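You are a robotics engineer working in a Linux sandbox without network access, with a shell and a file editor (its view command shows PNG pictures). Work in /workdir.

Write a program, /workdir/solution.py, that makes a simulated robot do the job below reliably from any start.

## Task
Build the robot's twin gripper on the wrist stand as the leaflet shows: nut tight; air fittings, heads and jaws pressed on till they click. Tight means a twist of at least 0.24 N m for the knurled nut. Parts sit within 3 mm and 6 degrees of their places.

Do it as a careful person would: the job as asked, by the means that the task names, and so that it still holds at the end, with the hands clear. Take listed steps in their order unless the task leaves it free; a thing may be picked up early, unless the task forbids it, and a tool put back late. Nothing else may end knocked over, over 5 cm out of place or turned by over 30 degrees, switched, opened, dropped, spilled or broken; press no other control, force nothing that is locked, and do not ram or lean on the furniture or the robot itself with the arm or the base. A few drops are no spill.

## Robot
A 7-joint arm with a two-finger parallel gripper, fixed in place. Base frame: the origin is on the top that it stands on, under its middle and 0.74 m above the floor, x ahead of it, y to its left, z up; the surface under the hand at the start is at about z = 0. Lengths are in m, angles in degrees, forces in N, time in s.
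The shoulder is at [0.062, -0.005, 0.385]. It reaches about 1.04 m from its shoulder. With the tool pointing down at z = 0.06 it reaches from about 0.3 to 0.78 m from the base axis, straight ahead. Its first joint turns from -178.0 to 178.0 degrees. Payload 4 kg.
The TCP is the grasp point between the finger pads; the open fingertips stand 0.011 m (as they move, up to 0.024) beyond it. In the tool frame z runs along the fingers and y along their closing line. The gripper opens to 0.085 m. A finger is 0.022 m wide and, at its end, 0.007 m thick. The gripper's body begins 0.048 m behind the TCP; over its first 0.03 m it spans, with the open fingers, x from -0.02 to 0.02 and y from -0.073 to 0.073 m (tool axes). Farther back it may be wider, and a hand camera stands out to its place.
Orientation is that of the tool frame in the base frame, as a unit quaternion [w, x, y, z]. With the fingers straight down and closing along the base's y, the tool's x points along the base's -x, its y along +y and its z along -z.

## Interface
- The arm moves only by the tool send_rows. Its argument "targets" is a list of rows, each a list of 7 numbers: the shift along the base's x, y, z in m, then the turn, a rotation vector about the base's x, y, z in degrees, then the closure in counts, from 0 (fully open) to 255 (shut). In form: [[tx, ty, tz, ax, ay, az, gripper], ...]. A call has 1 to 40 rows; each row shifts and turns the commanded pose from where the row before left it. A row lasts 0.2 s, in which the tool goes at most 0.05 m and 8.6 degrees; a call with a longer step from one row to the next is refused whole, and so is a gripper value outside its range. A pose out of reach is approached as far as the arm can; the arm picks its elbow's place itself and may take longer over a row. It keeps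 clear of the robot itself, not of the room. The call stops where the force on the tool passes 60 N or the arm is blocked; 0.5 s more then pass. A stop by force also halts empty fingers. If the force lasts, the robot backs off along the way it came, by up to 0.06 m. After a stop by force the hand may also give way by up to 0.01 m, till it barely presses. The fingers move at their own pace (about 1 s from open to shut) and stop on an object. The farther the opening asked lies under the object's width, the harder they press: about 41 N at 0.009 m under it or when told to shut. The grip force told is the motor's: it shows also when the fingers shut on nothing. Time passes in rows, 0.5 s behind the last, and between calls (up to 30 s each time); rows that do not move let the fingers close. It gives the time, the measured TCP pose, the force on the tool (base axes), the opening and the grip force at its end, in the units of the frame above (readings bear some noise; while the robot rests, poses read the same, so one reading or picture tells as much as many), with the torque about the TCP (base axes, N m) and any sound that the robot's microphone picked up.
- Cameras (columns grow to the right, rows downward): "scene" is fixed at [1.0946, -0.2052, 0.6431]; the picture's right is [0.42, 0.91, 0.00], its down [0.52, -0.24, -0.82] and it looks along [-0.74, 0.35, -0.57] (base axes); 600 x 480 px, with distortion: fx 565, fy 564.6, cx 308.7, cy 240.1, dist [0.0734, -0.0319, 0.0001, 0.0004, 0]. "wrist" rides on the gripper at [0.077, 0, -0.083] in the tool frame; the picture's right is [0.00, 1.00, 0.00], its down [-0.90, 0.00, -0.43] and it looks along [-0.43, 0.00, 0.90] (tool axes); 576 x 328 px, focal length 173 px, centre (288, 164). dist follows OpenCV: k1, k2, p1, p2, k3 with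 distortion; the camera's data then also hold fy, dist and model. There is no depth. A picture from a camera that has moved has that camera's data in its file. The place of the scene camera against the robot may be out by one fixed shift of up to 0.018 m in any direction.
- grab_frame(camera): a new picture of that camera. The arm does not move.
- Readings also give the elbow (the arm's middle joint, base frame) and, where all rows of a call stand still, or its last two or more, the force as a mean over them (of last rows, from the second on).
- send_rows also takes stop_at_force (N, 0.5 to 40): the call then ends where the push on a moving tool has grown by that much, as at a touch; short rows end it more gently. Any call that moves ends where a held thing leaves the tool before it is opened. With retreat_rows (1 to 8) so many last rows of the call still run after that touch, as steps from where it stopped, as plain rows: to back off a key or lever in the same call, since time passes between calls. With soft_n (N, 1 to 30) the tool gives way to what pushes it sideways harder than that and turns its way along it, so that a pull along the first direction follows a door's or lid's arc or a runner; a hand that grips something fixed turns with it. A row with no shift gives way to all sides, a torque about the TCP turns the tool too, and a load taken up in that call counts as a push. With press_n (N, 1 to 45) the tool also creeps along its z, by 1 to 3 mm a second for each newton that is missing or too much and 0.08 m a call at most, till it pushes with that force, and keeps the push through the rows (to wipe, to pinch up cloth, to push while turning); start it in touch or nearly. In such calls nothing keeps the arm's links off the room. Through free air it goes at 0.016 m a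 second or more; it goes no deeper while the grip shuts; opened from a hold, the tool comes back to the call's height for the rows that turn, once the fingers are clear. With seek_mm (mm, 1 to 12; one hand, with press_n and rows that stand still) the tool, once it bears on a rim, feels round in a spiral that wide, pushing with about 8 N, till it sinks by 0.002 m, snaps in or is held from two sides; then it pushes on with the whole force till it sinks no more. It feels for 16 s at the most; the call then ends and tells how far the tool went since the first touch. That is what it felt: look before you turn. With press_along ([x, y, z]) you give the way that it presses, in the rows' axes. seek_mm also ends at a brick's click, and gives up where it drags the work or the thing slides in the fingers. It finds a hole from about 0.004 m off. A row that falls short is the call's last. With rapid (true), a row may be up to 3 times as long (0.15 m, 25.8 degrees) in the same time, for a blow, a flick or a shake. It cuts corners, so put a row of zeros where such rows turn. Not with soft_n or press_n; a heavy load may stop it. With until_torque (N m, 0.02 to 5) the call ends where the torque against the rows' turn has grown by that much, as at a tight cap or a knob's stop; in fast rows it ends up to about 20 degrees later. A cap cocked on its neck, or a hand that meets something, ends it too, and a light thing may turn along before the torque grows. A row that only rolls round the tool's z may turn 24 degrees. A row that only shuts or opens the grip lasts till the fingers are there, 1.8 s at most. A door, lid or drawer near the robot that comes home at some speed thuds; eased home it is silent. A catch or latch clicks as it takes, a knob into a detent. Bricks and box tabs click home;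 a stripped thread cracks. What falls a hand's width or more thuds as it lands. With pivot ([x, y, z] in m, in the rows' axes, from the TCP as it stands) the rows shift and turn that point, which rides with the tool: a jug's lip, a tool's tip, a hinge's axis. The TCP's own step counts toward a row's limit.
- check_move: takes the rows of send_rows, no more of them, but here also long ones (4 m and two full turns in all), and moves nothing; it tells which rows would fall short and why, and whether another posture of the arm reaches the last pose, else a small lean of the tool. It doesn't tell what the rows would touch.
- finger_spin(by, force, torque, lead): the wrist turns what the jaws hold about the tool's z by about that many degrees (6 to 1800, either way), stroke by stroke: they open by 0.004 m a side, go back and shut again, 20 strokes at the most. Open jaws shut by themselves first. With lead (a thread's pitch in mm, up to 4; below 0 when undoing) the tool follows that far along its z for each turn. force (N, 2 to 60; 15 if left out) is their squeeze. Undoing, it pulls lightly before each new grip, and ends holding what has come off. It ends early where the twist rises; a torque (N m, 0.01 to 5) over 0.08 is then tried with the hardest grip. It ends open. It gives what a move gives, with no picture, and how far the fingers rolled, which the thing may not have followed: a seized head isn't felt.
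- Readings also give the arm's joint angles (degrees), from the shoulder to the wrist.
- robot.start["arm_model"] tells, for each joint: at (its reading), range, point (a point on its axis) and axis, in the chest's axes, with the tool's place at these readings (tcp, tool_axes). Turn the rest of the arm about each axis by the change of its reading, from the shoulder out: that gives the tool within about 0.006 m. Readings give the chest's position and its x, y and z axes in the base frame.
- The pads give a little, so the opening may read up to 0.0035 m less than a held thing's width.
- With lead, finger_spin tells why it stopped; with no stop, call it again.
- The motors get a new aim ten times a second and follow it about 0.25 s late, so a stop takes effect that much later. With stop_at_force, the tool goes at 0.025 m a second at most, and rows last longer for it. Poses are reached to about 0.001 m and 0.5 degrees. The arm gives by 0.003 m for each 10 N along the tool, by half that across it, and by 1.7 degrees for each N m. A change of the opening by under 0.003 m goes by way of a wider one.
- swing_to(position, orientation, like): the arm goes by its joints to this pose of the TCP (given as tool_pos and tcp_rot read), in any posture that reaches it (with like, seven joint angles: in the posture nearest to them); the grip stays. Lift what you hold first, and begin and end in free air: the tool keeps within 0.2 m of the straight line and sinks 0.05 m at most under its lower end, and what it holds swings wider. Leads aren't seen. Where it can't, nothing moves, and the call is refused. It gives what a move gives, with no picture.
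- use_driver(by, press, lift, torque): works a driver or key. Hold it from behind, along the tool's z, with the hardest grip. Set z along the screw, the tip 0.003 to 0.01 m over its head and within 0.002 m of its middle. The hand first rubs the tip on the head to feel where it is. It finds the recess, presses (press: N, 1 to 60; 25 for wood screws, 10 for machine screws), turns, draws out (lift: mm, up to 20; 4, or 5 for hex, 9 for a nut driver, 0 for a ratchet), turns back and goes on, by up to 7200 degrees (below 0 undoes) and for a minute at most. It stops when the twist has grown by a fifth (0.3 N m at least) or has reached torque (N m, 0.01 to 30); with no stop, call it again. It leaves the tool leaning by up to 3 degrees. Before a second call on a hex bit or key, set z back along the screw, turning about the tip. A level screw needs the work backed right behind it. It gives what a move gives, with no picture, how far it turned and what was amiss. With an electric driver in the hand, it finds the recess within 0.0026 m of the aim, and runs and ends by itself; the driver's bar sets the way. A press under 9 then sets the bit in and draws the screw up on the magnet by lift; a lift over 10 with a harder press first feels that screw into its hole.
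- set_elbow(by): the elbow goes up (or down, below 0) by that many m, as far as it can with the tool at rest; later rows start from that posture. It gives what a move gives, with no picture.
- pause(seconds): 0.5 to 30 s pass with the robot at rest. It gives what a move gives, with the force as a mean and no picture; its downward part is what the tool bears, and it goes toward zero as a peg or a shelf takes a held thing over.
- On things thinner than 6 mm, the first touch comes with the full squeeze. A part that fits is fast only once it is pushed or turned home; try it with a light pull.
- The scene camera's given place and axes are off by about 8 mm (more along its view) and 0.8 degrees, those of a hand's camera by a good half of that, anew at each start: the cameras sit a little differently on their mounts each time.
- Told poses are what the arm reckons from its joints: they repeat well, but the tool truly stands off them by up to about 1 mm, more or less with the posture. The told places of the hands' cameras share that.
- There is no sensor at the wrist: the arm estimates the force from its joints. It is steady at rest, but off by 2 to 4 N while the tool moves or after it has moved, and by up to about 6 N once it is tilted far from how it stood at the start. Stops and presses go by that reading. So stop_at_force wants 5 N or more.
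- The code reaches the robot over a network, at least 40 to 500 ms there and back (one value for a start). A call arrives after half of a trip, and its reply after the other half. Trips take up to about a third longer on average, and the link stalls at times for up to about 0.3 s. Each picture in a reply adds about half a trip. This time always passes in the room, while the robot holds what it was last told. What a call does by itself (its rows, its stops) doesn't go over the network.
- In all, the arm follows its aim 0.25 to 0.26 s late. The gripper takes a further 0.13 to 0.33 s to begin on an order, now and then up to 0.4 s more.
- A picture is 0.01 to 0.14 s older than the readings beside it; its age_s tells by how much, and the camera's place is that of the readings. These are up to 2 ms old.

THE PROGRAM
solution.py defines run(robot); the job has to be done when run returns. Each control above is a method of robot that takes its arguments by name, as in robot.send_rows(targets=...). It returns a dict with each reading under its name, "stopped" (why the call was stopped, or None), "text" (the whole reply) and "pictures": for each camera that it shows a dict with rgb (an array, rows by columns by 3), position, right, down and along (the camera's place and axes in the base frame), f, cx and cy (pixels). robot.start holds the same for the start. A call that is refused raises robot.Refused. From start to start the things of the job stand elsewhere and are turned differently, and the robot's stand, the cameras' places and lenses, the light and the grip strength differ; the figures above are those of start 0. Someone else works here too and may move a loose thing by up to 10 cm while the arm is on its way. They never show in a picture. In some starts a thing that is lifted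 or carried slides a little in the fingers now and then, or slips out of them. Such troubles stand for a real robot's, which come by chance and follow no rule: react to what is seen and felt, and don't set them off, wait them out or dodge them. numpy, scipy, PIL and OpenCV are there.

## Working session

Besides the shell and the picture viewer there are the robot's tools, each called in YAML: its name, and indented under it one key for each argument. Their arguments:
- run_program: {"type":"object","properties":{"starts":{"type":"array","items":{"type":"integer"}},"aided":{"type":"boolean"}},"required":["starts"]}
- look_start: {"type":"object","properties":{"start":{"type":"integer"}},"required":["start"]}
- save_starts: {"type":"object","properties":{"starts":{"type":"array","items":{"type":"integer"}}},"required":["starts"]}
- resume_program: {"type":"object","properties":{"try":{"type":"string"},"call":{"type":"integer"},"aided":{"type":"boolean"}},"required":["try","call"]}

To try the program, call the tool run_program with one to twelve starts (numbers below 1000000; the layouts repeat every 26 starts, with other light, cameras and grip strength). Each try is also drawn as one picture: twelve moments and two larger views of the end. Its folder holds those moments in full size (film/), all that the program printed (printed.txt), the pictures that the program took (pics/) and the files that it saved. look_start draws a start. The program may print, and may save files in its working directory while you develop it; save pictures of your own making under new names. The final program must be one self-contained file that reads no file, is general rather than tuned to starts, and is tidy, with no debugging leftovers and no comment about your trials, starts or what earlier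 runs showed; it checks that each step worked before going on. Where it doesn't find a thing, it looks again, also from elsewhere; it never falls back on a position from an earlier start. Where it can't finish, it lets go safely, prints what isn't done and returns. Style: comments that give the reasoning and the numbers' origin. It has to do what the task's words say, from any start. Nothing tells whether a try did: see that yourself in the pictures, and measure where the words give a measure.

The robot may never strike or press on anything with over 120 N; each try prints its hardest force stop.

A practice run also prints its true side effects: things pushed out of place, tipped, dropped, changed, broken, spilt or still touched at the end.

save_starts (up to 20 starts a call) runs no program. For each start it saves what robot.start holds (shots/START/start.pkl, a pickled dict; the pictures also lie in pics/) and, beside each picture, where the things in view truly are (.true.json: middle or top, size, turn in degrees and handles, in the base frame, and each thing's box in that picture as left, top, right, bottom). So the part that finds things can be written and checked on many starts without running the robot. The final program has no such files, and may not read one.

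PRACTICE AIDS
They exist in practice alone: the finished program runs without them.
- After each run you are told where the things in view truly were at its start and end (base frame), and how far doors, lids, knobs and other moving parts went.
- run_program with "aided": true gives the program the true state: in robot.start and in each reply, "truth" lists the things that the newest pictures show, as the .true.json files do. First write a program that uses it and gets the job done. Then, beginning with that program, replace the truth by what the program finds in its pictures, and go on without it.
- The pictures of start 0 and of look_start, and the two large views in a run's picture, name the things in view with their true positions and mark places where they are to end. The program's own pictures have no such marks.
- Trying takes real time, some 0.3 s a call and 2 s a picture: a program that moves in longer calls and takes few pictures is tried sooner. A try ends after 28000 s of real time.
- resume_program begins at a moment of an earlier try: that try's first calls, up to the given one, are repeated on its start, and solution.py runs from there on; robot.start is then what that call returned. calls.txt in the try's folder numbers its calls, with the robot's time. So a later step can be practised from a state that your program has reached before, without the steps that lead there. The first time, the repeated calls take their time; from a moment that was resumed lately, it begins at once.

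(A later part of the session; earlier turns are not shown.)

```bash
cd /workdir && cat build.sh ed.py cfg.json && cat src/15_colours.py src/30_vision.py src/35_things.py
```

```text
#!/bin/bash
# usage: build.sh [test-run-file]  -> solution.py ; always refreshes core.py
cd /workdir
cat src/[0-9]*.py > core.py
if [ -n "$1" ]; then cat core.py "$1" > solution.py; else cp core.py solution.py; fi
python -c "import ast;ast.parse(open('solution.py').read())"
def sub(fn,a,b,cnt=1):
    fn='/workdir/src/'+fn; s=open(fn).read(); assert a in s,(fn,a); open(fn,'w').write(s.replace(a,b,cnt))
def between(fn,a,b,new):
    fn='/workdir/src/'+fn; s=open(fn).read(); i=s.index(a); j=s.index(b,i) if b else len(s); open(fn,'w').write(s[:i]+new+s[j:])
{}
# ----------------------------------------------------------------- colours

# A colour is log(red/green), log(blue/green) and log(brightness), each less the table's,
# which cancels the light and the camera's cast. Each entry is (mean, spread), measured on
# pictures of the things: first for faces that look up, then for those that look sideways
# and pick up the table's green. The dowels' sides mirror it outright.
STEEL_TOP = (0.2, 0.17, 0.25), (0.035, 0.03, 0.4)
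MATERIALS = {
    "steel": (STEEL_TOP, ((0.1, 0.1, -0.35), (0.09, 0.08, 0.35))),
    "mirror": (STEEL_TOP, ((0.0, 0.03, -0.38), (0.05, 0.035, 0.2))),
    "black": (((0.19, 0.2, -0.7), (0.05, 0.05, 0.35)), ((-0.01, 0.06, -1.4), (0.09, 0.08, 0.42))),
    "white": (((0.22, 0.11, 0.6), (0.03, 0.025, 0.25)), ((0.19, 0.07, 0.05), (0.04, 0.03, 0.35))),
    "paper": (((0.25, 0.08, 0.45), (0.03, 0.025, 0.3)), ((0.23, 0.07, 0.1), (0.05, 0.04, 0.45))),
    "brass": (((0.42, -0.72, -0.1), (0.08, 0.28, 0.45)), ((0.22, -0.7, -0.7), (0.11, 0.32, 0.3))),
    "teal": (((-0.36, 0.02, -0.05), (0.2, 0.05, 0.2)), ((-0.15, -0.12, -0.4), (0.2, 0.2, 0.28))),
    "blue": (((-0.1, 0.62, -0.3), (0.17, 0.2, 0.35)), ((-0.29, 0.65, -0.8), (0.15, 0.2, 0.32))),
    "orange": (((0.75, -0.35, -0.2), (0.18, 0.3, 0.35)), ((0.75, -0.55, -0.7), (0.2, 0.3, 0.35))),
    "hole": (((0.15, 0.05, -1.0), (0.2, 0.4, 0.7)),) * 2,
}
BRASS_GLINT = (0.26, -0.1, 0.75), (0.06, 0.15, 0.15)        # where it mirrors a lamp
# The table itself, by share of its area: lit, in shadow, and under a lamp's glare.
TABLE_COLOURS = ((0.72, (0, 0, 0), (0.022, 0.018, 0.12)),
                 (0.22, (-0.01, 0, -0.45), (0.03, 0.025, 0.33)),
                 (0.06, (0.04, 0.03, 0.15), (0.03, 0.025, 0.15)))
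ODD_COLOUR = 0.02       # the density of anything else: a share of 0.3 over the whole range
# Colours are looked up in bins, which are finest near the table's own tint.
TINTS = 0.1 * np.sinh(np.linspace(-3.3, 3.3, 49))
SHADES = np.linspace(-2.4, 1.2, 25)


def colour_densities():
    """How likely each bin (columns) is for each surface (rows), on a part and behind one.

    The rows go by material, sideways and then upward; the last one is the table's.
    """
    bins = np.stack(np.meshgrid(TINTS, TINTS, SHADES, indexing="ij"), -1).reshape(-1, 3)

    def density(mean, spread, shadow=0):
        return (np.exp(-(((bins - mean + (0, 0, shadow)) / spread) ** 2).sum(1) / 2)
                / np.prod(spread) / (2 * np.pi) ** 1.5)

    def rows(shadow):
        return np.array([upward * density(*top, shadow) + (1 - upward) * density(*side, shadow)
                         + 0.05 * (name == "brass" and upward > 0.5) * density(*BRASS_GLINT)
                         for name, (top, side) in MATERIALS.items() for upward in (0.25, 0.85)])

    table = sum(share * density(*colour) for share, *colour in TABLE_COLOURS)
    lit = rows(0)
    return np.float32(lit), np.float32(np.vstack([0.7 * lit + 0.3 * rows(0.9), table]))


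ON_PART, BEHIND_PART = colour_densities()
TABLE_ROW = len(ON_PART)


def colour_bins(image):
    """Each pixel's colour bin (0: unknown), the table's brightness, and a mask of bare table."""
    logs = np.log(image + 6)        # the 6 calms the grain of dark pixels
    red, blue, shade = logs[..., 0] - logs[..., 1], logs[..., 2] - logs[..., 1], logs.mean(2)
    # Under every cast the table is greener than this, and nothing else of any size is.
    green = (red < -0.1) & (blue < 0.03) & (red + blue < -0.25) & (image[..., 1] > 20)
    if green.mean() < 0.005:
        return np.zeros(green.shape, np.uint16), float(image.mean()), green
    red, blue = red - np.median(red[green]), blue - np.median(blue[green])
    bare = green & (np.hypot(red, blue) < 0.06)
    # The arm casts wide soft shadows, so brightness is judged against the table nearby.
    sums = np.dstack([bare * shade, bare]).astype(np.float32)[::4, ::4]
    sums = cv2.GaussianBlur(sums, (0, 0), 8) + np.float32([np.median(shade[green]), 1]) / 50
    shade = shade - cv2.resize(sums[..., 0] / sums[..., 1], shade.shape[::-1])
    index = [np.searchsorted((marks[1:] + marks[:-1]) / 2, values)
             for marks, values in ((TINTS, red), (TINTS, blue), (SHADES, shade))]
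    bins = np.ravel_multi_index(index, (len(TINTS), len(TINTS), len(SHADES)))
    return bins.astype(np.uint16), float(np.median(image[..., 1][green])), bare


# ---------------------------------------------------------------- pictures

# The hand camera as the task gives it; it is tilted by 25.5 degrees toward the fingers.
CAMERA_MOUNT = shift(0.077, 0, -0.084) @ turn("y", -25.5) @ turn("z", 90)


class Camera:
    """Where the hand camera sits on the tool; calibrated anew at each start."""

    def __init__(self):
        self.mount = CAMERA_MOUNT


class View:
    """A picture of the hand camera, with the tool's pose and opening at that moment."""

    def __init__(self, picture, camera, tool, opening):
        self.camera, self.tool, self.opening = camera, tool, opening
        self.focal = picture["f"]
        self.centre = np.array([picture["cx"], picture["cy"]]) - 0.5   # as an array index
        self.size = np.array(picture["rgb"].shape[1::-1])
        self.image = cv2.GaussianBlur(picture["rgb"].astype(np.float32), (0, 0), 0.6)
        self.colours, self.brightness, self.bare = colour_bins(self.image)

    @property
    def pose(self):
        return self.tool @ self.camera.mount

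    def imagined_at(self, tool):
        """The same view from another tool pose, to tell what would be in sight there."""
        view = copy.copy(self)
        view.tool = tool
        return view

    def pixels(self, points):
        """Where points in the camera's frame show; those behind it land far outside."""
        return self.focal * points[..., :2] / np.maximum(points[..., 2:], 1e-4) + self.centre

    def cover(self, solid, pose):
        """The rows and columns that each piece of a solid covers."""
        to_camera = inverse(self.pose) @ pose
        for hull in solid.hulls:
            corners = moved(to_camera, hull.points)
            if corners[:, 2].min() < 0.01:
                # Cut off what is behind the camera, along lines between the corners.
                steps = np.linspace(0, 1, 12)[:, None, None, None]
                corners = (corners + steps * (corners[:, None] - corners)).reshape(-1, 3)
                corners = corners[corners[:, 2] > 0.01]
            pixels = np.rint(self.pixels(corners)).astype(np.int32)
            low = np.maximum(pixels.min(0, initial=9999), 0)
            size = np.minimum(pixels.max(0, initial=-1) + 1, self.size) - low
            mask = np.zeros(np.maximum(size[::-1], 0), np.uint8)
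            if mask.size:
                cv2.fillConvexPoly(mask, cv2.convexHull(np.int32(pixels - low)), 1)
            yield rows + low[1], columns + low[0]

    def paint(self, mask, solid, pose, value):
        for where in self.cover(solid, pose):
            mask[where] = value

    def render(self, labels, depth, shape, pose):
        """Draws a shape where it is nearest. A label is a piece's number * 32 + a colour row."""
        to_camera, number = inverse(self.pose) @ pose, labels.max() // 32
        for planes, material, (rows, columns) in zip(np.split(shape.planes, shape.first[1:]),
                                                     shape.made_of, self.cover(shape, pose)):
            number += 1
            turned = planes @ inverse(to_camera)
            front = turned[:, 3] > 0
            if len(rows) and front.any():
                rays = np.column_stack([columns, rows, rows]) - np.append(self.centre, 0)
                rays[:, 2] = self.focal
                # A ray enters a convex piece where it has crossed the last face that fronts it.
                entries = turned[front, 3] / np.maximum(rays @ -turned[front, :3].T, 1e-6)
                upward = (planes[front, :3] @ pose[2, :3] > 0.45)[entries.argmax(1)]
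                distance = entries.max(1) * self.focal
                nearest = distance < depth[rows, columns]
                where = rows[nearest], columns[nearest]
                labels[where] = number * 32 + 2 * material + upward[nearest]
                depth[where] = distance[nearest]

    @cached_property
    def busy(self):
        """Pixels near a change in brightness that is steeper than a shadow's (12% a pixel)."""
        slopes = np.gradient(np.log(self.image.mean(2) + 6))
        return cv2.dilate(np.uint8(np.hypot(*slopes) > 0.12), np.ones((3, 3))) > 0

    def find_edges(self, pixels, normals, reach):
        """The offset along each normal to the best edge within reach, and its contrast."""
        offsets = np.arange(-reach - 1, reach + 1.01, 0.25)
        lines = pixels[:, None] + offsets[:, None] * normals[:, None]
        sideways = normals[:, None, ::-1] * [-0.7, 0.7]
        profiles = sum(cv2.remap(self.image, (lines + k * sideways).astype(np.float32), None,
                                 cv2.INTER_CUBIC) for k in (-1, 0, 1)) / 3
        slope = norm(profiles[:, 4:] - profiles[:, :-4], axis=2) / self.brightness
        before, here, after = slope[:, :-2], slope[:, 1:-1], slope[:, 2:]
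        offsets = offsets[3:-3]
        merit = here * ((here > before) & (here >= after)) * np.exp(-(offsets / reach) ** 2)
        best = np.arange(len(pixels)), merit.argmax(1)
        bend = np.minimum(before[best] - 2 * here[best] + after[best], -1e-9)
        offset = offsets[best[1]] + 0.125 * (before[best] - after[best]) / bend
        contrast = here[best] * (merit[best] > 0)
        return offset * (contrast > 0), contrast


class Evidence:
    """A view, set against what it would show if there were nothing but the known things."""

    def __init__(self, view, table, things):
        self.view = view
        labels = np.zeros(view.colours.shape, np.uint16)
        self.depth = np.full(labels.shape, np.inf, np.float32)
        view.paint(labels, table, np.eye(4), 32 + TABLE_ROW)
        # The leaflet shows all the parts' colours, so like the robot it tells nothing (label 0).
        for thing in things:
            if thing.kind in (LEAFLET, MOUNT):
                view.paint(labels, thing.kind.shape, thing.pose, 0)
            else:
                view.render(labels, self.depth, thing.kind.shape, thing.pose)
        view.paint(labels, hand(view.opening, whole=False), view.tool, 0)
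        square = np.ones((5, 5))
        self.telling = ((cv2.erode(labels, square) == cv2.dilate(labels, square))
                        & (labels > 0) & (view.colours > 0))
        # Steel on steel has no colour of its own, but it breaks up a face that should be plain.
        self.rival = (BEHIND_PART[labels % 32, view.colours]
                      * ~(view.busy & (labels % 2 == 1)) + ODD_COLOUR)
        self.foreign = self.telling & (self.rival < 2 * ODD_COLOUR)

    def locate(self, points):
        """Row and column of points in the base frame, and whether these pixels tell of them."""
        points = moved(np.float32(inverse(self.view.pose)), points)
        pixels = np.rint(self.view.pixels(points)).astype(int)
        kept = np.clip(pixels, 2, self.view.size - 3)
        where = kept[..., 1], kept[..., 0]
        return where, ((pixels == kept).all(-1) & self.telling[where]
                       & (points[..., 2] < self.depth[where] + 3 * MM))


@dataclass
class Sighting:
    """A shape in a view. `place` turns the unknowns into its pose in the camera's frame."""
    view: View
    shape: Shape
    place: callable
    others: list        # (solid, pose in the base frame) of all that may hide it

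    def edge_points(self, unknowns):
        """Indices of the shape's edge points that should show in the picture."""
        place = self.place(unknowns)
        shown = self.shape.outline(inverse(place)[:3, 3])
        points = moved(place, self.shape.edges[shown])
        pixels = self.view.pixels(points)
        free = ((pixels > 4) & (pixels < self.view.size - 5)).all(1)
        fingers = hand(self.view.opening, whole=False), self.view.tool
        sight = place[:3, :3] @ self.shape.middle + place[:3, 3]
        for solid, pose in self.others + [fingers]:
            back = inverse(pose) @ self.view.pose
            middle = moved(inverse(back), solid.middle)
            nearest = np.clip(middle @ sight / (sight @ sight), 0, 1) * sight
            if free.any() and norm(middle - nearest) < solid.radius + self.shape.radius:
                free[free] = ~solid.hides(moved(back, points[free]), back[:3, 3])
        return shown[free]


def fit_edges(sightings, spread, reaches):
    """Finds the unknowns that lay the shapes' edges on those in the pictures.

    The unknowns start at 0 and are expected within `spread`. Each round looks for edges
    within the next of `reaches` (pixels). Returns the unknowns and the share of the
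    shapes' edges that the pictures bear out.
    """
    spread = np.array(spread, float)
    scaled, borne_out = np.zeros(len(spread)), 0.0
    for reach in reaches:
        slopes, misses, shares, contrasts = [], [], [], []
        for sighting in sightings:
            unknowns, view, shape = scaled * spread, sighting.view, sighting.shape
            shown = sighting.edge_points(unknowns)
            if len(shown) == 0:
                continue
            points, place = shape.edges[shown], sighting.place(unknowns)
            pixels = view.pixels(moved(place, points))
            runs = view.pixels(moved(place, points + shape.runs[shown])) - pixels
            lengths = norm(runs, axis=1) + 1e-9
            normals = runs[:, ::-1] * [-1, 1] / lengths[:, None]
            miss, contrast = view.find_edges(pixels, normals, reach)
            # Points nearer than 2 pixels tell the same; grain alone gives a contrast of 0.03.
            share = np.minimum(lengths / 2, 1)
            shares.append(share)
            contrasts.append(contrast)
            misses.append(miss)
            slopes.append(np.column_stack([
                ((view.pixels(moved(sighting.place(unknowns + step), points)) - pixels)
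                 * normals).sum(1) * 100 for step in np.diag(spread / 100)]))
        if not misses:
            return scaled * spread, 0.0
        slope, miss, share, contrast = map(np.concatenate, (slopes, misses, shares, contrasts))
        weight = share * np.clip((contrast - 0.035) / 0.1, 0, 1)
        change, noise = np.zeros(len(spread)), max(reach / 4, 0.4)
        for _ in range(6):
            # Cauchy weights: shadows and chamfers give edges that aren't in the shapes.
            trust = weight / (noise ** 2 + (miss - slope @ change) ** 2) / 4
            change = np.linalg.solve((slope.T * trust) @ slope + np.eye(len(spread)),
                                     (slope.T * trust) @ miss - scaled)
        scaled = scaled + change
        met = (contrast > 0.05) & (np.abs(miss - slope @ change) < 0.8)
        borne_out = share[met].sum() / share.sum()
    return scaled * spread, borne_out


def match_colours(shape, poses, evidence, count):
    """How well the shape's colours agree with the evidence, for each of the poses.

    `count` points of the surface are tried. Returns three sums over pixels: the agreement
    (-1 to 1 for each), the area that could be judged, and the area that faces the cameras.
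    """
    chosen = np.linspace(0, len(shape.skin) - 1, count).astype(int)
    patch = shape.step ** 2 * len(shape.skin) / count
    axes = np.float32(poses[:, :3, :3].transpose(0, 2, 1))
    points = np.float32(shape.skin[chosen] @ axes + poses[:, None, :3, 3])
    normals = np.float32(shape.normals[chosen]) @ axes
    rows = 2 * shape.materials[chosen] + (normals[..., 2] > 0.45)
    sums = np.zeros((3, len(poses)))
    for one in evidence:
        rays = np.float32(one.view.pose[:3, 3]) - points
        area = (np.maximum(np.einsum("pnk,pnk->pn", rays, normals), 0)
                * np.einsum("pnk,pnk->pn", rays, rays) ** -1.5 * patch * one.view.focal ** 2)
        where, seen = one.locate(points)
        own, rival = ON_PART[rows, one.view.colours[where]], one.rival[where]
        agreement = seen * (own - rival) / (own + rival)
        # In front of a thing of a like colour, a pixel can't be judged.
        judged = np.where(np.isinf(one.depth[where]), seen, np.abs(agreement))
        sums += [(area * factor).sum(1) for factor in (agreement, judged, 1)]
    return sums


def spill_over(shape, pose, evidence):
    """The share of the pixels around the shape that are foreign: high if it's part of more."""
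    around = []
    for one in evidence:
        mask = np.zeros(one.telling.shape, np.uint8)
        one.view.paint(mask, shape, pose, 1)
        ring = cv2.dilate(mask, np.ones((11, 11))) > cv2.dilate(mask, np.ones((5, 5)))
        around.append(one.foreign[ring & one.telling])
    around = np.concatenate(around)
    return around.sum() / (len(around) + 1)


# ------------------------------------------------------------------ things

@dataclass(frozen=True)
class Grip:
    """A way to hold a part: the pads close on its upright axis between two heights."""
    across: float           # bearing of the closing line, in the part's own frame
    width: float            # these four in mm
    low: float
    high: float
    offset: float = 0       # along the part's x, for a long part
    cost: float = 0         # how much worse than the best way it holds
    free_below: float = 0   # the fingers stay above this height, where the part is wider


@dataclass(eq=False)
class Kind:
    name: str
    shape: Shape
    period: int                 # it looks the same after this turn; 15 stands for round
    grips: tuple = ()
    falls: tuple = ()           # (axis, degrees) of the other ways it can come to lie
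    reversible: bool = False    # whether it is the same upside down
    clicks: bool = False
    sunk: float = 0             # mm: how much of it the fingers must leave free at its seat
    lead_in: float = 0          # mm: how far above its seat it first meets the assembly

    def lying(self, attitude):
        """Its pose when turned so and touching the table, with its middle over 0."""
        x, y, _ = moved(attitude, self.shape.middle)
        return shift(-x, -y, -moved(attitude, self.shape.corners)[:, 2].min()) @ attitude

    def rests(self):
        """The ways it can rest on the table, upright first."""
        return [self.lying(turn(axis, degrees)) for axis, degrees in (("x", 0),) + self.falls]

    def attitudes(self):
        """All the ways it can be tipped, some 20 degrees apart."""
        result = []
        for tilt in range(0, 91 if self.reversible else 181, 18):
            count = np.ceil(np.sin(np.radians(tilt)) * self.period / 22.5 + 0.01)
            result += [self.lying(turn("y", tilt) @ turn("z", roll))
                       for roll in np.arange(count) * self.period / count]
        return result

    @property
    def end_for_end(self):
        return shift(z=2 * self.shape.middle[2]) @ turn("y", 180)

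    def twins(self, reversed_too=False):
        """The motions that map it onto itself."""
        turns = [turn("z", degrees) for degrees in range(0, 360, self.period)]
        if reversed_too and self.reversible:
            turns += [self.end_for_end @ one for one in turns]
        return turns


@dataclass(eq=False)
class Thing:
    kind: Kind
    pose: np.ndarray = None     # None while it isn't known
    base: Kind = None           # what it goes onto
    seat: np.ndarray = None     # where it belongs, in the stand's frame
    seated: bool = False
    last_seen: np.ndarray = None
    tries: list = field(default_factory=list)       # tool poses from which a grasp failed

    @property
    def middle(self):
        return moved(self.pose, self.kind.shape.middle)


SIDE, END, OVER = ("y", 90), ("x", 90), ("y", 180)
LEAFLET = Kind("leaflet", leaflet_shape(), 360)
STAND = Kind("wrist stand", stand_shape(), 180)
HOLDER = Kind("dowel holder", holder_shape(), 180)
MOUNT = Kind("robot's mount", mount_shape(), 360)
THICK_DOWEL, THIN_DOWEL = (
    Kind(name, dowel_shape(width / 2), 15, (Grip(90, width, 1.5, 30.5),), (SIDE,),
         reversible=True, sunk=13, lead_in=13)
    for name, width in (("thick dowel", 16), ("thin dowel", 12)))
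BAR = Kind("carrier bar", bar_shape(), 360,
           tuple(Grip(across, 44, 0, 12, offset, abs(offset) / 15)
                 for across in (90, -90) for offset in (0, 20, -20, 40, -40, 70, -70, 105, -105)),
           (("x", 180),), lead_in=36)
WASHER = Kind("thick washer", washer_shape(), 15, (Grip(90, 30, 0, 10),), (SIDE,),
              reversible=True, lead_in=24)
NUT = Kind("knurled nut", nut_shape(), 15, (Grip(90, 35.5, 9, 22),), (SIDE, OVER),
           sunk=6, lead_in=5)
FITTING = Kind("air fitting", fitting_shape(), 15, (Grip(90, 15, 22, 37),), (SIDE, OVER),
               clicks=True, sunk=11, lead_in=10)
BLUE_HEAD, ORANGE_HEAD = (
    Kind(colour + " gripper head", head_shape(colour), 180,
         (Grip(0, 42, 4, 31), Grip(90, 64.3, 45, 54, cost=12, free_below=45.5)), (SIDE, END, OVER),
         clicks=True, sunk=16, lead_in=9)
    for colour in ("blue", "orange"))
BLACK_JAW, WHITE_JAW = (
    Kind(colour + " vee jaw", jaw_shape(colour), 180,
         (Grip(0, 28, 12, 43), Grip(90, 18, 2, 16, cost=1)), (END, SIDE, OVER),
         clicks=True, lead_in=11)
    for colour in ("black", "white"))

# The leaflet's steps: each part, what it goes onto, and its seat in the stand's frame (mm, from
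# the shapes and from where the parts come to rest). The nut's is where it meets the thread.
STEPS = [(kind, base, shift(x * MM, y * MM, z * MM)) for kind, base, x, y, z in (
    (THICK_DOWEL, STAND, -31, 0, 47), (THIN_DOWEL, STAND, 31, 0, 47), (BAR, STAND, 0, 0, 60),
    (WASHER, BAR, 0, 0, 72), (NUT, BAR, 0, 0, 91),
    (FITTING, BAR, -113, 0, 62), (FITTING, BAR, 113, 0, 62),
    (BLUE_HEAD, BAR, -69, 0, 72), (ORANGE_HEAD, BAR, 69, 0, 72),
    (BLACK_JAW, BLUE_HEAD, -69, -28, 116), (BLACK_JAW, BLUE_HEAD, -69, 28, 116),
    (WHITE_JAW, ORANGE_HEAD, 69, -28, 116), (WHITE_JAW, ORANGE_HEAD, 69, 28, 116))]
NUT_TRAVEL = 0.009      # six turns of its thread take it down onto the washer
NUT_PITCH = 1.5         # mm
NUT_TORQUE = 0.3        # N m: a quarter over what the task asks
```

```bash
cd /workdir && cat src/40_arm.py src/50_world.py
```

```text
# --------------------------------------------------------------------- arm

# The arm's lengths, read off its arm_model: shoulder to elbow, elbow to wrist, wrist to TCP.
SHOULDER = np.array([0.06, 0.0, 0.385])
UPPER_ARM, FOREARM, WRIST_TO_TCP = 0.4208, 0.3143, 0.3095
FULL_OPENING = 0.085
OPENING_PER_COUNT = 0.000337        # measured; close to the same all along the stroke
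POINTING_DOWN = turn("x", 180)


def stance_of(pose):
    """A tool pose in terms that suit the arm, so that paths straight in them are easy for it.

    They are the wrist's bearing and distance from the shoulder's axis, the TCP's height,
    the tool's lean (two parts of a rotation vector) and its spin. At spin 0 the hand
    camera faces away from the robot; the last joint ends at a spin of about 175.
    """
    wrist = pose[:3, 3] - WRIST_TO_TCP * pose[:3, 2] - SHOULDER
    local = turn("z", -bearing(wrist)) @ pose
    hinge = np.array([local[1, 2], -local[0, 2], 0])
    lean = hinge / max(norm(hinge), 1e-9) * angle_of(-local[2, 2])
    spin = bearing((twist((0, 0, 0), -lean) @ local)[:, 0])
    return np.array([bearing(wrist), norm(wrist[:2]), pose[2, 3], lean[0], lean[1], spin])


def pose_of(stance):
    heading, distance, height, lean_x, lean_y, spin = stance
    pose = (turn("z", heading) @ twist((distance, 0, 0), (lean_x, lean_y, 0))
            @ turn("z", spin) @ POINTING_DOWN)
    pose[:2, 3] += SHOULDER[:2] + WRIST_TO_TCP * pose[:2, 2]
    pose[2, 3] = height
    return pose


def elbow_and_wrist(pose, strict=True):
    """Where they are with the elbow straight up; if strict, None near a joint's end."""
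    wrist = pose[:3, 3] - WRIST_TO_TCP * pose[:3, 2]
    span = norm(wrist - SHOULDER)
    # These spans bend the elbow by 140 and 15 degrees; its range is 2 to 145.
    if strict and not 0.271 < span < 0.729:
        return None
    out = (wrist - SHOULDER) / span
    up = np.array([0, 0, 1]) - out[2] * out
    along = (UPPER_ARM ** 2 - FOREARM ** 2 + span ** 2) / (2 * span)
    elbow = SHOULDER + along * out + abs(UPPER_ARM ** 2 - along ** 2) ** 0.5 * up / norm(up)
    # The wrist bends by 117 degrees at most.
    if strict and angle_of((wrist - elbow) @ pose[:3, 2] / FOREARM) > 110:
        return None
    return elbow, wrist


def paced(poses, stride, swing):
    """Poses along the given ones, a row apart, that start and end gently.

    A row covers at most `stride` m and `swing` degrees.
    """
    steps = [step_between(a, b) for a, b in zip(poses, poses[1:])]
    marks = np.cumsum([0] + [max(norm(s) / stride, norm(r) / swing, 1e-6) for s, r in steps])
    count = max(1, int(marks[-1]))
    while True:
        pace = np.minimum(np.minimum(np.arange(1, count + 1), np.arange(count, 0, -1)) / 3, 1)
        if pace.sum() >= marks[-1]:
            break
        count += 1
    result = []
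    for mark in np.cumsum(pace) / pace.sum() * marks[-1]:
        i = min(np.searchsorted(marks, mark) - 1, len(steps) - 1)
        part = (mark - marks[i]) / (marks[i + 1] - marks[i])
        result.append(nudged(poses[i], steps[i][0] * part, steps[i][1] * part))
    return result


class Arm:
    """The robot's controls, in terms of tool poses."""

    def __init__(self, robot):
        self.robot = robot
        self.closure = 0
        self.sounds = ""
        self.note(robot.start)
        self.aim = self.pose        # the commanded pose, which the rows shift

    def note(self, reply):
        w, x, y, z = reply["tcp_rot"]
        self.pose = shift(*reply["tool_pos"])
        self.pose[:3, :3] = Rotation.from_quat([x, y, z, w]).as_matrix()
        self.opening = reply["width"]
        self.joints = reply["joint angles"]
        self.elbow = np.array(reply["elbow"])
        self.force = np.array(reply["wrist_force"])
        self.sounds += str(reply.get("heard") or "")
        self.text = reply["text"]
        return reply["stopped"]

    def follow(self, poses, **guard):
        """Goes through the poses, one a row. Returns why it stopped early, or None."""
        for first in range(0, len(poses), 40):
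            path = [self.aim] + poses[first:first + 40]
            rows = [[*map(float, np.concatenate(step_between(a, b))), self.closure]
                    for a, b in zip(path, path[1:])]
            stopped = self.note(self.robot.send_rows(targets=rows, **guard))
            if stopped and "row's line" in self.text:
                line = paced(path, 0.2 * MM, 0.2)
                self.aim = min(line, key=lambda pose: norm((pose - self.pose)[:3, 3]))
            else:
                self.aim = self.pose if stopped else path[-1]
            if stopped:
                return stopped
        return None

    def move(self, poses, stride, swing=4, **guard):
        """Goes along the poses at `stride` m and `swing` degrees a row."""
        return self.follow(paced([self.aim] + poses, stride, swing), **guard)

    def set_opening(self, opening):
        self.closure = int(np.clip(round((FULL_OPENING - opening) / OPENING_PER_COUNT), 0, 255))
        return self.follow([self.aim])

    def trust_readings(self):
        """In free air the tool is where it was sent, give or take 0.6 mm and a slow drift."""
        offset, rotation = step_between(self.aim, self.pose)
        share = 1 if norm(offset) > 3 * MM or norm(rotation) > 1.5 else 0.3
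        self.aim = nudged(self.aim, offset * share, rotation * share)

    def raise_elbow(self):
        """Turning the tool swings the elbow out; the plans count on it being up."""
        for _ in range(3):
            links = elbow_and_wrist(self.pose, strict=False)
            if norm(self.elbow - links[0]) < 0.05:
                return
            self.note(self.robot.set_elbow(by=0.3))

    def stance(self, pose):
        """The stance of a pose near the present one, with the spin wound as it is now."""
        stance = stance_of(pose)
        now = stance_of(self.pose)[5]
        # Past a half turn, the last joint's side tells which way it is wound.
        if abs(now) > 150 and now * self.joints[6] < 0:
            now -= 360 * np.sign(now)
        stance[5] = now + wrapped(stance[5] - now)
        return stance


# ------------------------------------------------------------------- world

MAP_RANGE = 1.3         # maps of the table go this far from the robot


def inside(polygon, points):
    """How far the points lie inside a convex outline, given by its sides' equations."""
    return -(points[..., :2] @ polygon[:, :2].T + polygon[:, 2]).max(-1)


def table_points(bare, focal, centre, pose):
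    """Where the bare table of a picture lies, as far out as the arm can get."""
    solid = cv2.erode(bare.astype(np.uint8), np.ones((9, 9), np.uint8))
    rows, columns = np.nonzero(solid[::4, ::4])
    rays = np.column_stack([(4 * np.column_stack([columns, rows]) - centre) / focal,
                            np.ones(len(rows))]) @ pose[:3, :3].T
    rays = rays[rays[:, 2] < -0.3 * norm(rays, axis=1)]
    points = (pose[:3, 3] - rays * pose[2, 3] / rays[:, 2:])[:, :2]
    return points[norm(points, axis=1) < MAP_RANGE]


def table_grid(table, step):
    """Points of the table's top within the arm's reach, a step apart."""
    marks = np.arange(-1.1, 1.1, step)
    points = np.stack(np.meshgrid(marks, marks, [0.0]), -1).reshape(-1, 3)
    points = points[norm(points[:, :2] - SHOULDER[:2], axis=1) < 1.04]
    return points[inside(table, points) > 0]


def grid_cells(points, size):
    """Row and column of points in a map of the table with cells of this size."""
    index = np.clip(np.rint((points[..., :2] + MAP_RANGE) / size), 0, 2 * MAP_RANGE / size - 1)
    return tuple(np.moveaxis(index.astype(int), -1, 0))


def ground_map(things, ceiling):
    """How high these things stand, in cells of 2 mm, without what begins above a ceiling."""
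    heights = np.zeros((round(MAP_RANGE / MM),) * 2, np.float32)
    pieces = [moved(thing.pose, hull.points) for thing in things for hull in thing.kind.shape.hulls]
    for corners in sorted(pieces, key=lambda corners: corners[:, 2].max()):
        if corners[:, 2].min() < ceiling:
            outline = np.int32(np.column_stack(grid_cells(corners, 2 * MM)[::-1]))
            cv2.fillConvexPoly(heights, cv2.convexHull(outline), corners[:, 2].max())
    return heights


def strangers(evidence, points):
    """Those of the points just above which the pictures show something not yet known."""
    found = np.zeros(len(points), bool)
    # Of a dowel only the top differs from the table, so two heights are tried.
    for height in (0.010, 0.031):
        raised, votes, total = points + [0, 0, height], 0, 1e-9
        for one in evidence:
            where, seen = one.locate(raised)
            weight = seen / ((raised - one.view.pose[:3, 3]) ** 2).sum(1) ** 2
            votes, total = votes + weight * one.foreign[where], total + weight
        found |= votes / total > 0.55
    return points[found]


def guesses(kind, attitudes, seeds, evidence, ground=None, samples=60):
    """Poses of a kind over the seeds, one for each place, in the order that its colours suit.

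    It is tried at any yaw in each of the attitudes: on the table, or else let down onto a
    map of the ground, and then free to tip as well. At first only a few samples of its
    surface are compared.
    """
    shape, free = kind.shape, float(ground is not None)
    sizes = np.sort(np.ptp(shape.corners, axis=0))
    step = np.clip(sizes[1] / 4, 0.003, 0.025)
    swing = np.clip(np.degrees(step / sizes[2]) * 3, 18 * free, 30)
    seeds = seeds[np.unique(np.rint(seeds[:, :2] / step), axis=0, return_index=True)[1]]

    def ranked(poses, count, keep):
        scores = np.concatenate([match_colours(shape, batch, evidence, count)[0]
                                 for batch in np.array_split(poses, len(poses) // 2000 + 1)])
        return poses[np.argsort(-scores)[:np.clip((scores > 5).sum(), 1, keep)]]

    def spread(attitude):
        period = kind.period if abs(attitude[2, 2]) > 0.99 else 360
        for yaw in np.arange(0, period, swing):
            poses = np.tile(turn("z", yaw) @ attitude, (len(seeds), 1, 1))
            poses[:, :2, 3] += seeds[:, :2]
            if free:
                points = moved(turn("z", yaw) @ attitude, shape.skin[::len(shape.skin) // 100])
                under = ground[grid_cells(points + seeds[:, None], 2 * MM)]
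                poses[:, 2, 3] += np.maximum((under - points[:, 2]).max(1), 0)
            yield poses

    poses = np.vstack([ranked(np.vstack(list(spread(attitude))), samples, 2000 // len(attitudes))
                       for attitude in attitudes])
    poses = ranked(poses, 3 * samples, 2000)
    random = np.random.default_rng(0)
    while len(poses):
        # Each guess is bettered by trying small motions at random, on a shrinking scale.
        best = poses[0]
        for scale in (1, 0.7, 0.5, 0.3, 0.2, 0.1):
            motions = random.normal(0, scale, (50, 6)) * [1, 1, free, free, free, 1]
            middle = moved(best, shape.middle)
            trials = [twist(middle + motion[:3] * step, motion[3:] * swing) @ shift(*-middle) @ best
                      for motion in motions]
            best = ranked(np.array([best] + trials), 5 * samples, 1)[0]
        yield best
        apart = norm(((poses - poses[0]) @ np.append(shape.middle, 1))[:, :3], axis=1)
        unlike = np.abs(poses[:, :3, 2] @ poses[0, :3, 2]) < 0.8
        poses = poses[(apart > max(shape.radius, 0.03)) | (unlike & bool(free))]


class World:
    """What is known of the table and the things on it, and the pictures it rests on."""

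    def __init__(self):
        self.camera = Camera()
        self.views = []
        self.table_corners, self.table = np.zeros((0, 2)), None
        self.wall = None
        self.leaflet, self.stand, self.holder = Thing(LEAFLET), Thing(STAND), Thing(HOLDER)
        self.parts = [Thing(kind, None, base, seat) for kind, base, seat in STEPS]
        self.things = [Thing(MOUNT, np.eye(4)), self.leaflet, self.stand, self.holder, *self.parts]

    def known(self, *but):
        return [thing for thing in self.things if thing.pose is not None and thing not in but]

    def missing(self):
        return [thing for thing in self.things if thing.pose is None]

    def forget(self, thing):
        """The thing isn't where it was, and the pictures so far would mislead."""
        thing.last_seen, thing.pose, thing.seated = thing.middle, None, False
        self.views = []

    def widen_table(self, points):
        points = np.vstack([self.table_corners, points])
        if len(points) > 3:
            hull = ConvexHull(points)
            self.table_corners, self.table = points[hull.vertices], hull.equations

    def add_view(self, view):
        """Takes a view in; a loose thing that it shows to be gone is forgotten."""
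        self.widen_table(table_points(view.bare, view.focal, view.centre, view.pose))

        def contradicts(evidence):
            agreement, judged, facing = match_colours(thing.kind.shape, thing.pose[None],
                                                      [evidence], 200)[:, 0]
            return judged > max(60, facing / 2) and agreement < 0

        # The first test is quick, but takes no account of what may hide the thing.
        rough = self.evidence(view, *self.things)
        for thing in (self.holder, *self.parts):
            if (thing.pose is not None and not thing.seated and contradicts(rough)
                    and contradicts(self.evidence(view, thing))):
                self.forget(thing)
        self.views = self.views[-23:] + [view]

    def evidence(self, view, *but):
        return Evidence(view, Solid([prism(self.table_corners / MM, -1, 0)]), self.known(*but))

    def sightings(self, thing, views, place):
        """The thing in these views, for fit_edges; `place` turns unknowns into its pose."""
        others = [(other.kind.shape, other.pose) for other in self.known(thing)]
        return [Sighting(view, thing.kind.shape,
                         lambda x, back=inverse(view.pose): back @ place(x), others)
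                for view in views]

    def refit(self, thing, pose, views, reaches, doubt=0.004, free=False):
        """The pose moved to fit the edges, and the share that fits. Unless free, it stays level."""
        middle = moved(pose, thing.kind.shape.middle)
        swing = np.degrees(doubt / thing.kind.shape.radius)
        spread = np.repeat([doubt, swing], 3)
        axes = np.eye(6) if free else np.eye(6)[[0, 1, 5]]

        def place(x):
            return twist(middle + x @ axes[:, :3], x @ axes[:, 3:]) @ shift(*-middle) @ pose

        unknowns, share = fit_edges(self.sightings(thing, views, place), axes @ spread, reaches)
        return place(unknowns), share

    def recognise(self, things, fallen=False):
        """Looks for these things on the table in the pictures at hand, upright unless fallen."""
        seeds, found = table_grid(self.table, 0.003), {}
        while wanted := {thing.kind: thing for thing in things if thing.pose is None}:
            evidence = [self.evidence(view) for view in self.views[-9:]]
            seeds = strangers(evidence, seeds)
            if not len(seeds):
                return
            # Guesses are kept from round to round, but all are made anew before giving up.
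            if not any(score > 0 for score, _ in found.values()):
                found = {}
            for kind in wanted.keys() - found.keys():
                poses = [pose for rest in kind.rests()[:None if fallen else 1]
                         for pose in itertools.islice(guesses(kind, [rest], seeds, evidence), 3)]
                if fallen:
                    poses += [pose @ kind.end_for_end for pose in poses if abs(pose[2, 2]) < 0.5]
                found[kind] = self.best_of(wanted[kind], poses, evidence)
            # What explains the most pixels goes first: a small shape can hide in a big thing.
            best = wanted[max(found, key=lambda kind: found[kind][0])]
            score, pose = found.pop(best.kind)
            if score <= 0:
                return
            best.pose = pose
            found = {kind: (score, pose) for kind, (score, pose) in found.items()
                     if norm(moved(pose, kind.shape.middle) - best.middle)
                     > kind.shape.radius + best.kind.shape.radius + 0.02}

    def recognise_tumbled(self, part):
        """Looks for a part that has fallen, perhaps onto or against other things, or its seat."""
        kind, part.pose = part.kind, None
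        self.recognise([part], fallen=True)
        flat, part.pose = part.pose, None
        views = sorted(self.views, key=lambda view: norm(view.pose[:3, 3] - part.last_seen))[:5]
        evidence = [self.evidence(view) for view in views]
        poses = [nudged(self.stand.pose @ part.seat, UP * height * MM)
                 for height in range(0, kind.lead_in + 1, 5)]
        things = self.known(self.things[0], self.leaflet)
        # It may lie beneath the stand's disc and the bar, which begin 42 mm up, or on top.
        for ceiling, lowest in ((0.04, 0), (1, 0.04)):
            ground = ground_map(things, ceiling)
            seeds = table_grid(self.table, 0.003)
            seeds[:, 2] = ground[grid_cells(seeds, 2 * MM)]
            away = cv2.distanceTransform(np.uint8(ground <= lowest), cv2.DIST_L2, 3) * 2 * MM
            seeds = strangers(evidence, seeds[(away[grid_cells(seeds, 2 * MM)] < kind.shape.radius)
                                              & (norm(seeds - part.last_seen, axis=1) < 0.3)])
            if len(seeds):
                poses += itertools.islice(guesses(kind, kind.attitudes(), seeds, evidence, ground), 6)
        if not kind.reversible:
            poses += [pose @ kind.end_for_end for pose in poses]
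        score, pose = self.best_of(part, poses, evidence, free=True)
        # A pose that is free to tip always fits a little better.
        if flat is not None and self.best_of(part, [flat], evidence)[0] > 0.85 * score:
            part.pose = flat
        elif score > 0:
            part.pose = pose

    def best_of(self, thing, poses, evidence, free=False):
        """Fits guesses to the edges. Returns the best one's score, 0 if none holds, and pose."""
        return max((self.judge(thing, pose, evidence, free) for pose in poses),
                   key=lambda verdict: verdict[0])

    def judge(self, thing, pose, evidence, free):
        shape = thing.kind.shape
        sums = np.array([match_colours(shape, pose[None], [one], 300)[:, 0] for one in evidence])
        if sums[:, 0].sum() < max(0.1 * sums[:, 1].sum(), 5):
            return 0, pose
        best = [evidence[i] for i in np.argsort(-sums[:, 1])[:4 if free else 2] if sums[i, 1] > 0]
        pose, share = self.refit(thing, pose, [one.view for one in best],
                                 (6, 4, 3, 2, 1.5) if free else (4, 2.5, 1.5), free=free)
        agreement, judged, _ = match_colours(shape, pose[None], evidence, 600)[:, 0]
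        in_sight = (sums[:, 1] / sums[:, 2]).max()
        spill = spill_over(shape, pose, best)
        DEBUG(thing, pose, agreement, judged, share, in_sight, spill, self.overlap(thing, pose))
        # Right guesses meet over 0.7 of their edges and wrong ones about half. The two biggest
        # things are found before the camera is calibrated, when it is a few pixels off.
        if thing in (self.leaflet, self.stand):
            good = agreement > max(0.5 * judged, 2500) and share > 0.15 and spill < 0.4
        else:
            good = (agreement > max(0.25 * judged, 15) and share - spill / 2 > 0.6
                    and in_sight > 0.25 and self.overlap(thing, pose) < 3 * MM)
        return agreement * share * good, pose

    def overlap(self, thing, pose):
        """How deep a thing would be in the table or in others; over its seat it has room."""
        shape = thing.kind.shape
        points = moved(pose, shape.skin[::3])
        if thing.seat is not None and norm((pose - self.stand.pose @ thing.seat)[:2, 3]) < 0.005:
            return 0
        return -min([points[:, 2].min()]
                    + [other.kind.shape.gaps(moved(inverse(other.pose), points)).min()
                       for other in self.known(thing, self.things[0], self.leaflet)
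                       if norm(other.middle - points[0]) < other.kind.shape.radius + 2 * shape.radius])

    def confirm(self, part, view):
        """Fits a part anew in a close view; failing that, looks for it all over the view."""
        if part.pose is not None:
            rough = self.refit(part, part.pose, [view], (7, 4))[0]
            score, pose = self.best_of(part, [part.pose, rough], [self.evidence(view, part)])
            if score > 0:
                part.pose = pose
                return
            self.forget(part)
            self.views = [view]
        self.recognise([part])

    def calibrate(self, views, reaches):
        """Fits the camera's place on the tool, and the stand's on the table, to its edges."""
        mount, pose = self.camera.mount, self.stand.pose

        def results(x):
            return mount @ twist(x[:3], x[3:6]), pose @ shift(x[6], x[7]) @ turn("z", x[8])

        def place(x, view):
            new_mount, new_pose = results(x)
            return inverse(view.tool @ new_mount) @ new_pose

        sightings = [Sighting(view, STAND.shape, partial(place, view=view), []) for view in views]
        # The task gives the camera's error as a good half of 8 mm and 0.8 degrees.
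        unknowns, share = fit_edges(sightings, [0.005] * 3 + [0.5] * 3 + [0.008, 0.008, 2], reaches)
        self.camera.mount, self.stand.pose = results(unknowns)
        return share

    def refit_best(self, thing, motions, views, reaches, doubt=0.004):
        """Refits a thing from several poses, and keeps the one that the edges bear out best."""
        thing.pose = max((self.refit(thing, thing.pose @ motion, views, reaches, doubt)
                          for motion in motions), key=lambda fit: fit[1])[0]

    def orient_stand(self, views):
        """Settles the stand's turn: its foot is nearly square, and its two holes nearly alike."""
        self.refit_best(self.stand, [turn("z", degrees) for degrees in range(0, 180, 10)],
                        views, (6, 3, 1.5))
        self.refit_best(self.stand, STAND.twins(), views, (1.5, 1.5))

    def find_leaflet(self):
        """Only its foot shows against the table, so its middle is sought well around that."""
        evidence = [self.evidence(view, self.leaflet) for view in self.views[-9:]]
        seeds = strangers(evidence, table_grid(self.table, 0.02))
        around = np.array(list(itertools.product((-0.08, 0, 0.08), (-0.08, 0, 0.08), (0,))))
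        if len(seeds):
            poses = guesses(LEAFLET, LEAFLET.rests(), (seeds[:, None] + around).reshape(-1, 3),
                            evidence, samples=200)
            poses = [self.refit(self.leaflet, pose, self.views, (12, 8), doubt=0.02)[0]
                     for pose in itertools.islice(poses, 3)]
            score, pose = self.best_of(self.leaflet, poses, evidence)
            if score > 0:
                self.leaflet.pose = pose
                self.place_wall()

    def place_wall(self):
        """The leaflet stands with its back to the wall, a good 20 mm from it."""
        # Its ends look much like the wall, so its colours leave it free to slide along.
        self.refit_best(self.leaflet, [shift(x) for x in np.linspace(-0.15, 0.15, 11)],
                        self.views, (12, 8, 4, 2), doubt=0.02)
        normal = self.leaflet.pose[:3, 1]
        self.wall = np.append(normal, -normal @ moved(self.leaflet.pose, np.array([0, 0.116, 0])))

    def clarity(self, view, points, hidden=True):
        """How likely a view is to give away a part at each of the points.

        The thin dowel is sure to be recognised from 0.3 m, and hardly from 0.6 m.
        """
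        if hidden:
            seen = self.evidence(view).locate(points)[1]
        else:
            # The fingers reach up to about six tenths of the picture's height.
            pixels = view.pixels(moved(inverse(view.pose), points))
            seen = ((pixels > 0) & (pixels < view.size * (1, 0.6))).all(1)
        return seen * np.interp(norm(points - view.pose[:3, 3], axis=1), (0.3, 0.7), (0.9, 0))

    def unexplored(self, things):
        """Points just above the table, and how much a look at each may help to find things."""
        points, interest = table_grid(self.table, 0.02), 0
        for thing in things:
            away = 0 if thing.last_seen is None else norm((points - thing.last_seen)[:, :2], axis=1)
            interest = interest + 0.02 + np.exp(-(away / 0.12) ** 2) * np.ones(len(points))
        # Something that shows but isn't recognised yet is worth a closer look.
        evidence = [self.evidence(view) for view in self.views[-9:]]
        unknown = strangers(evidence, table_grid(self.table, 0.005))
        interest[cdist(points, unknown).min(1, initial=1) < 0.015] *= 4
        points[:, 2] = 0.015
        for view in self.views:
            interest *= 1 - self.clarity(view, points)
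        return points, interest


def DEBUG(*a): pass
```

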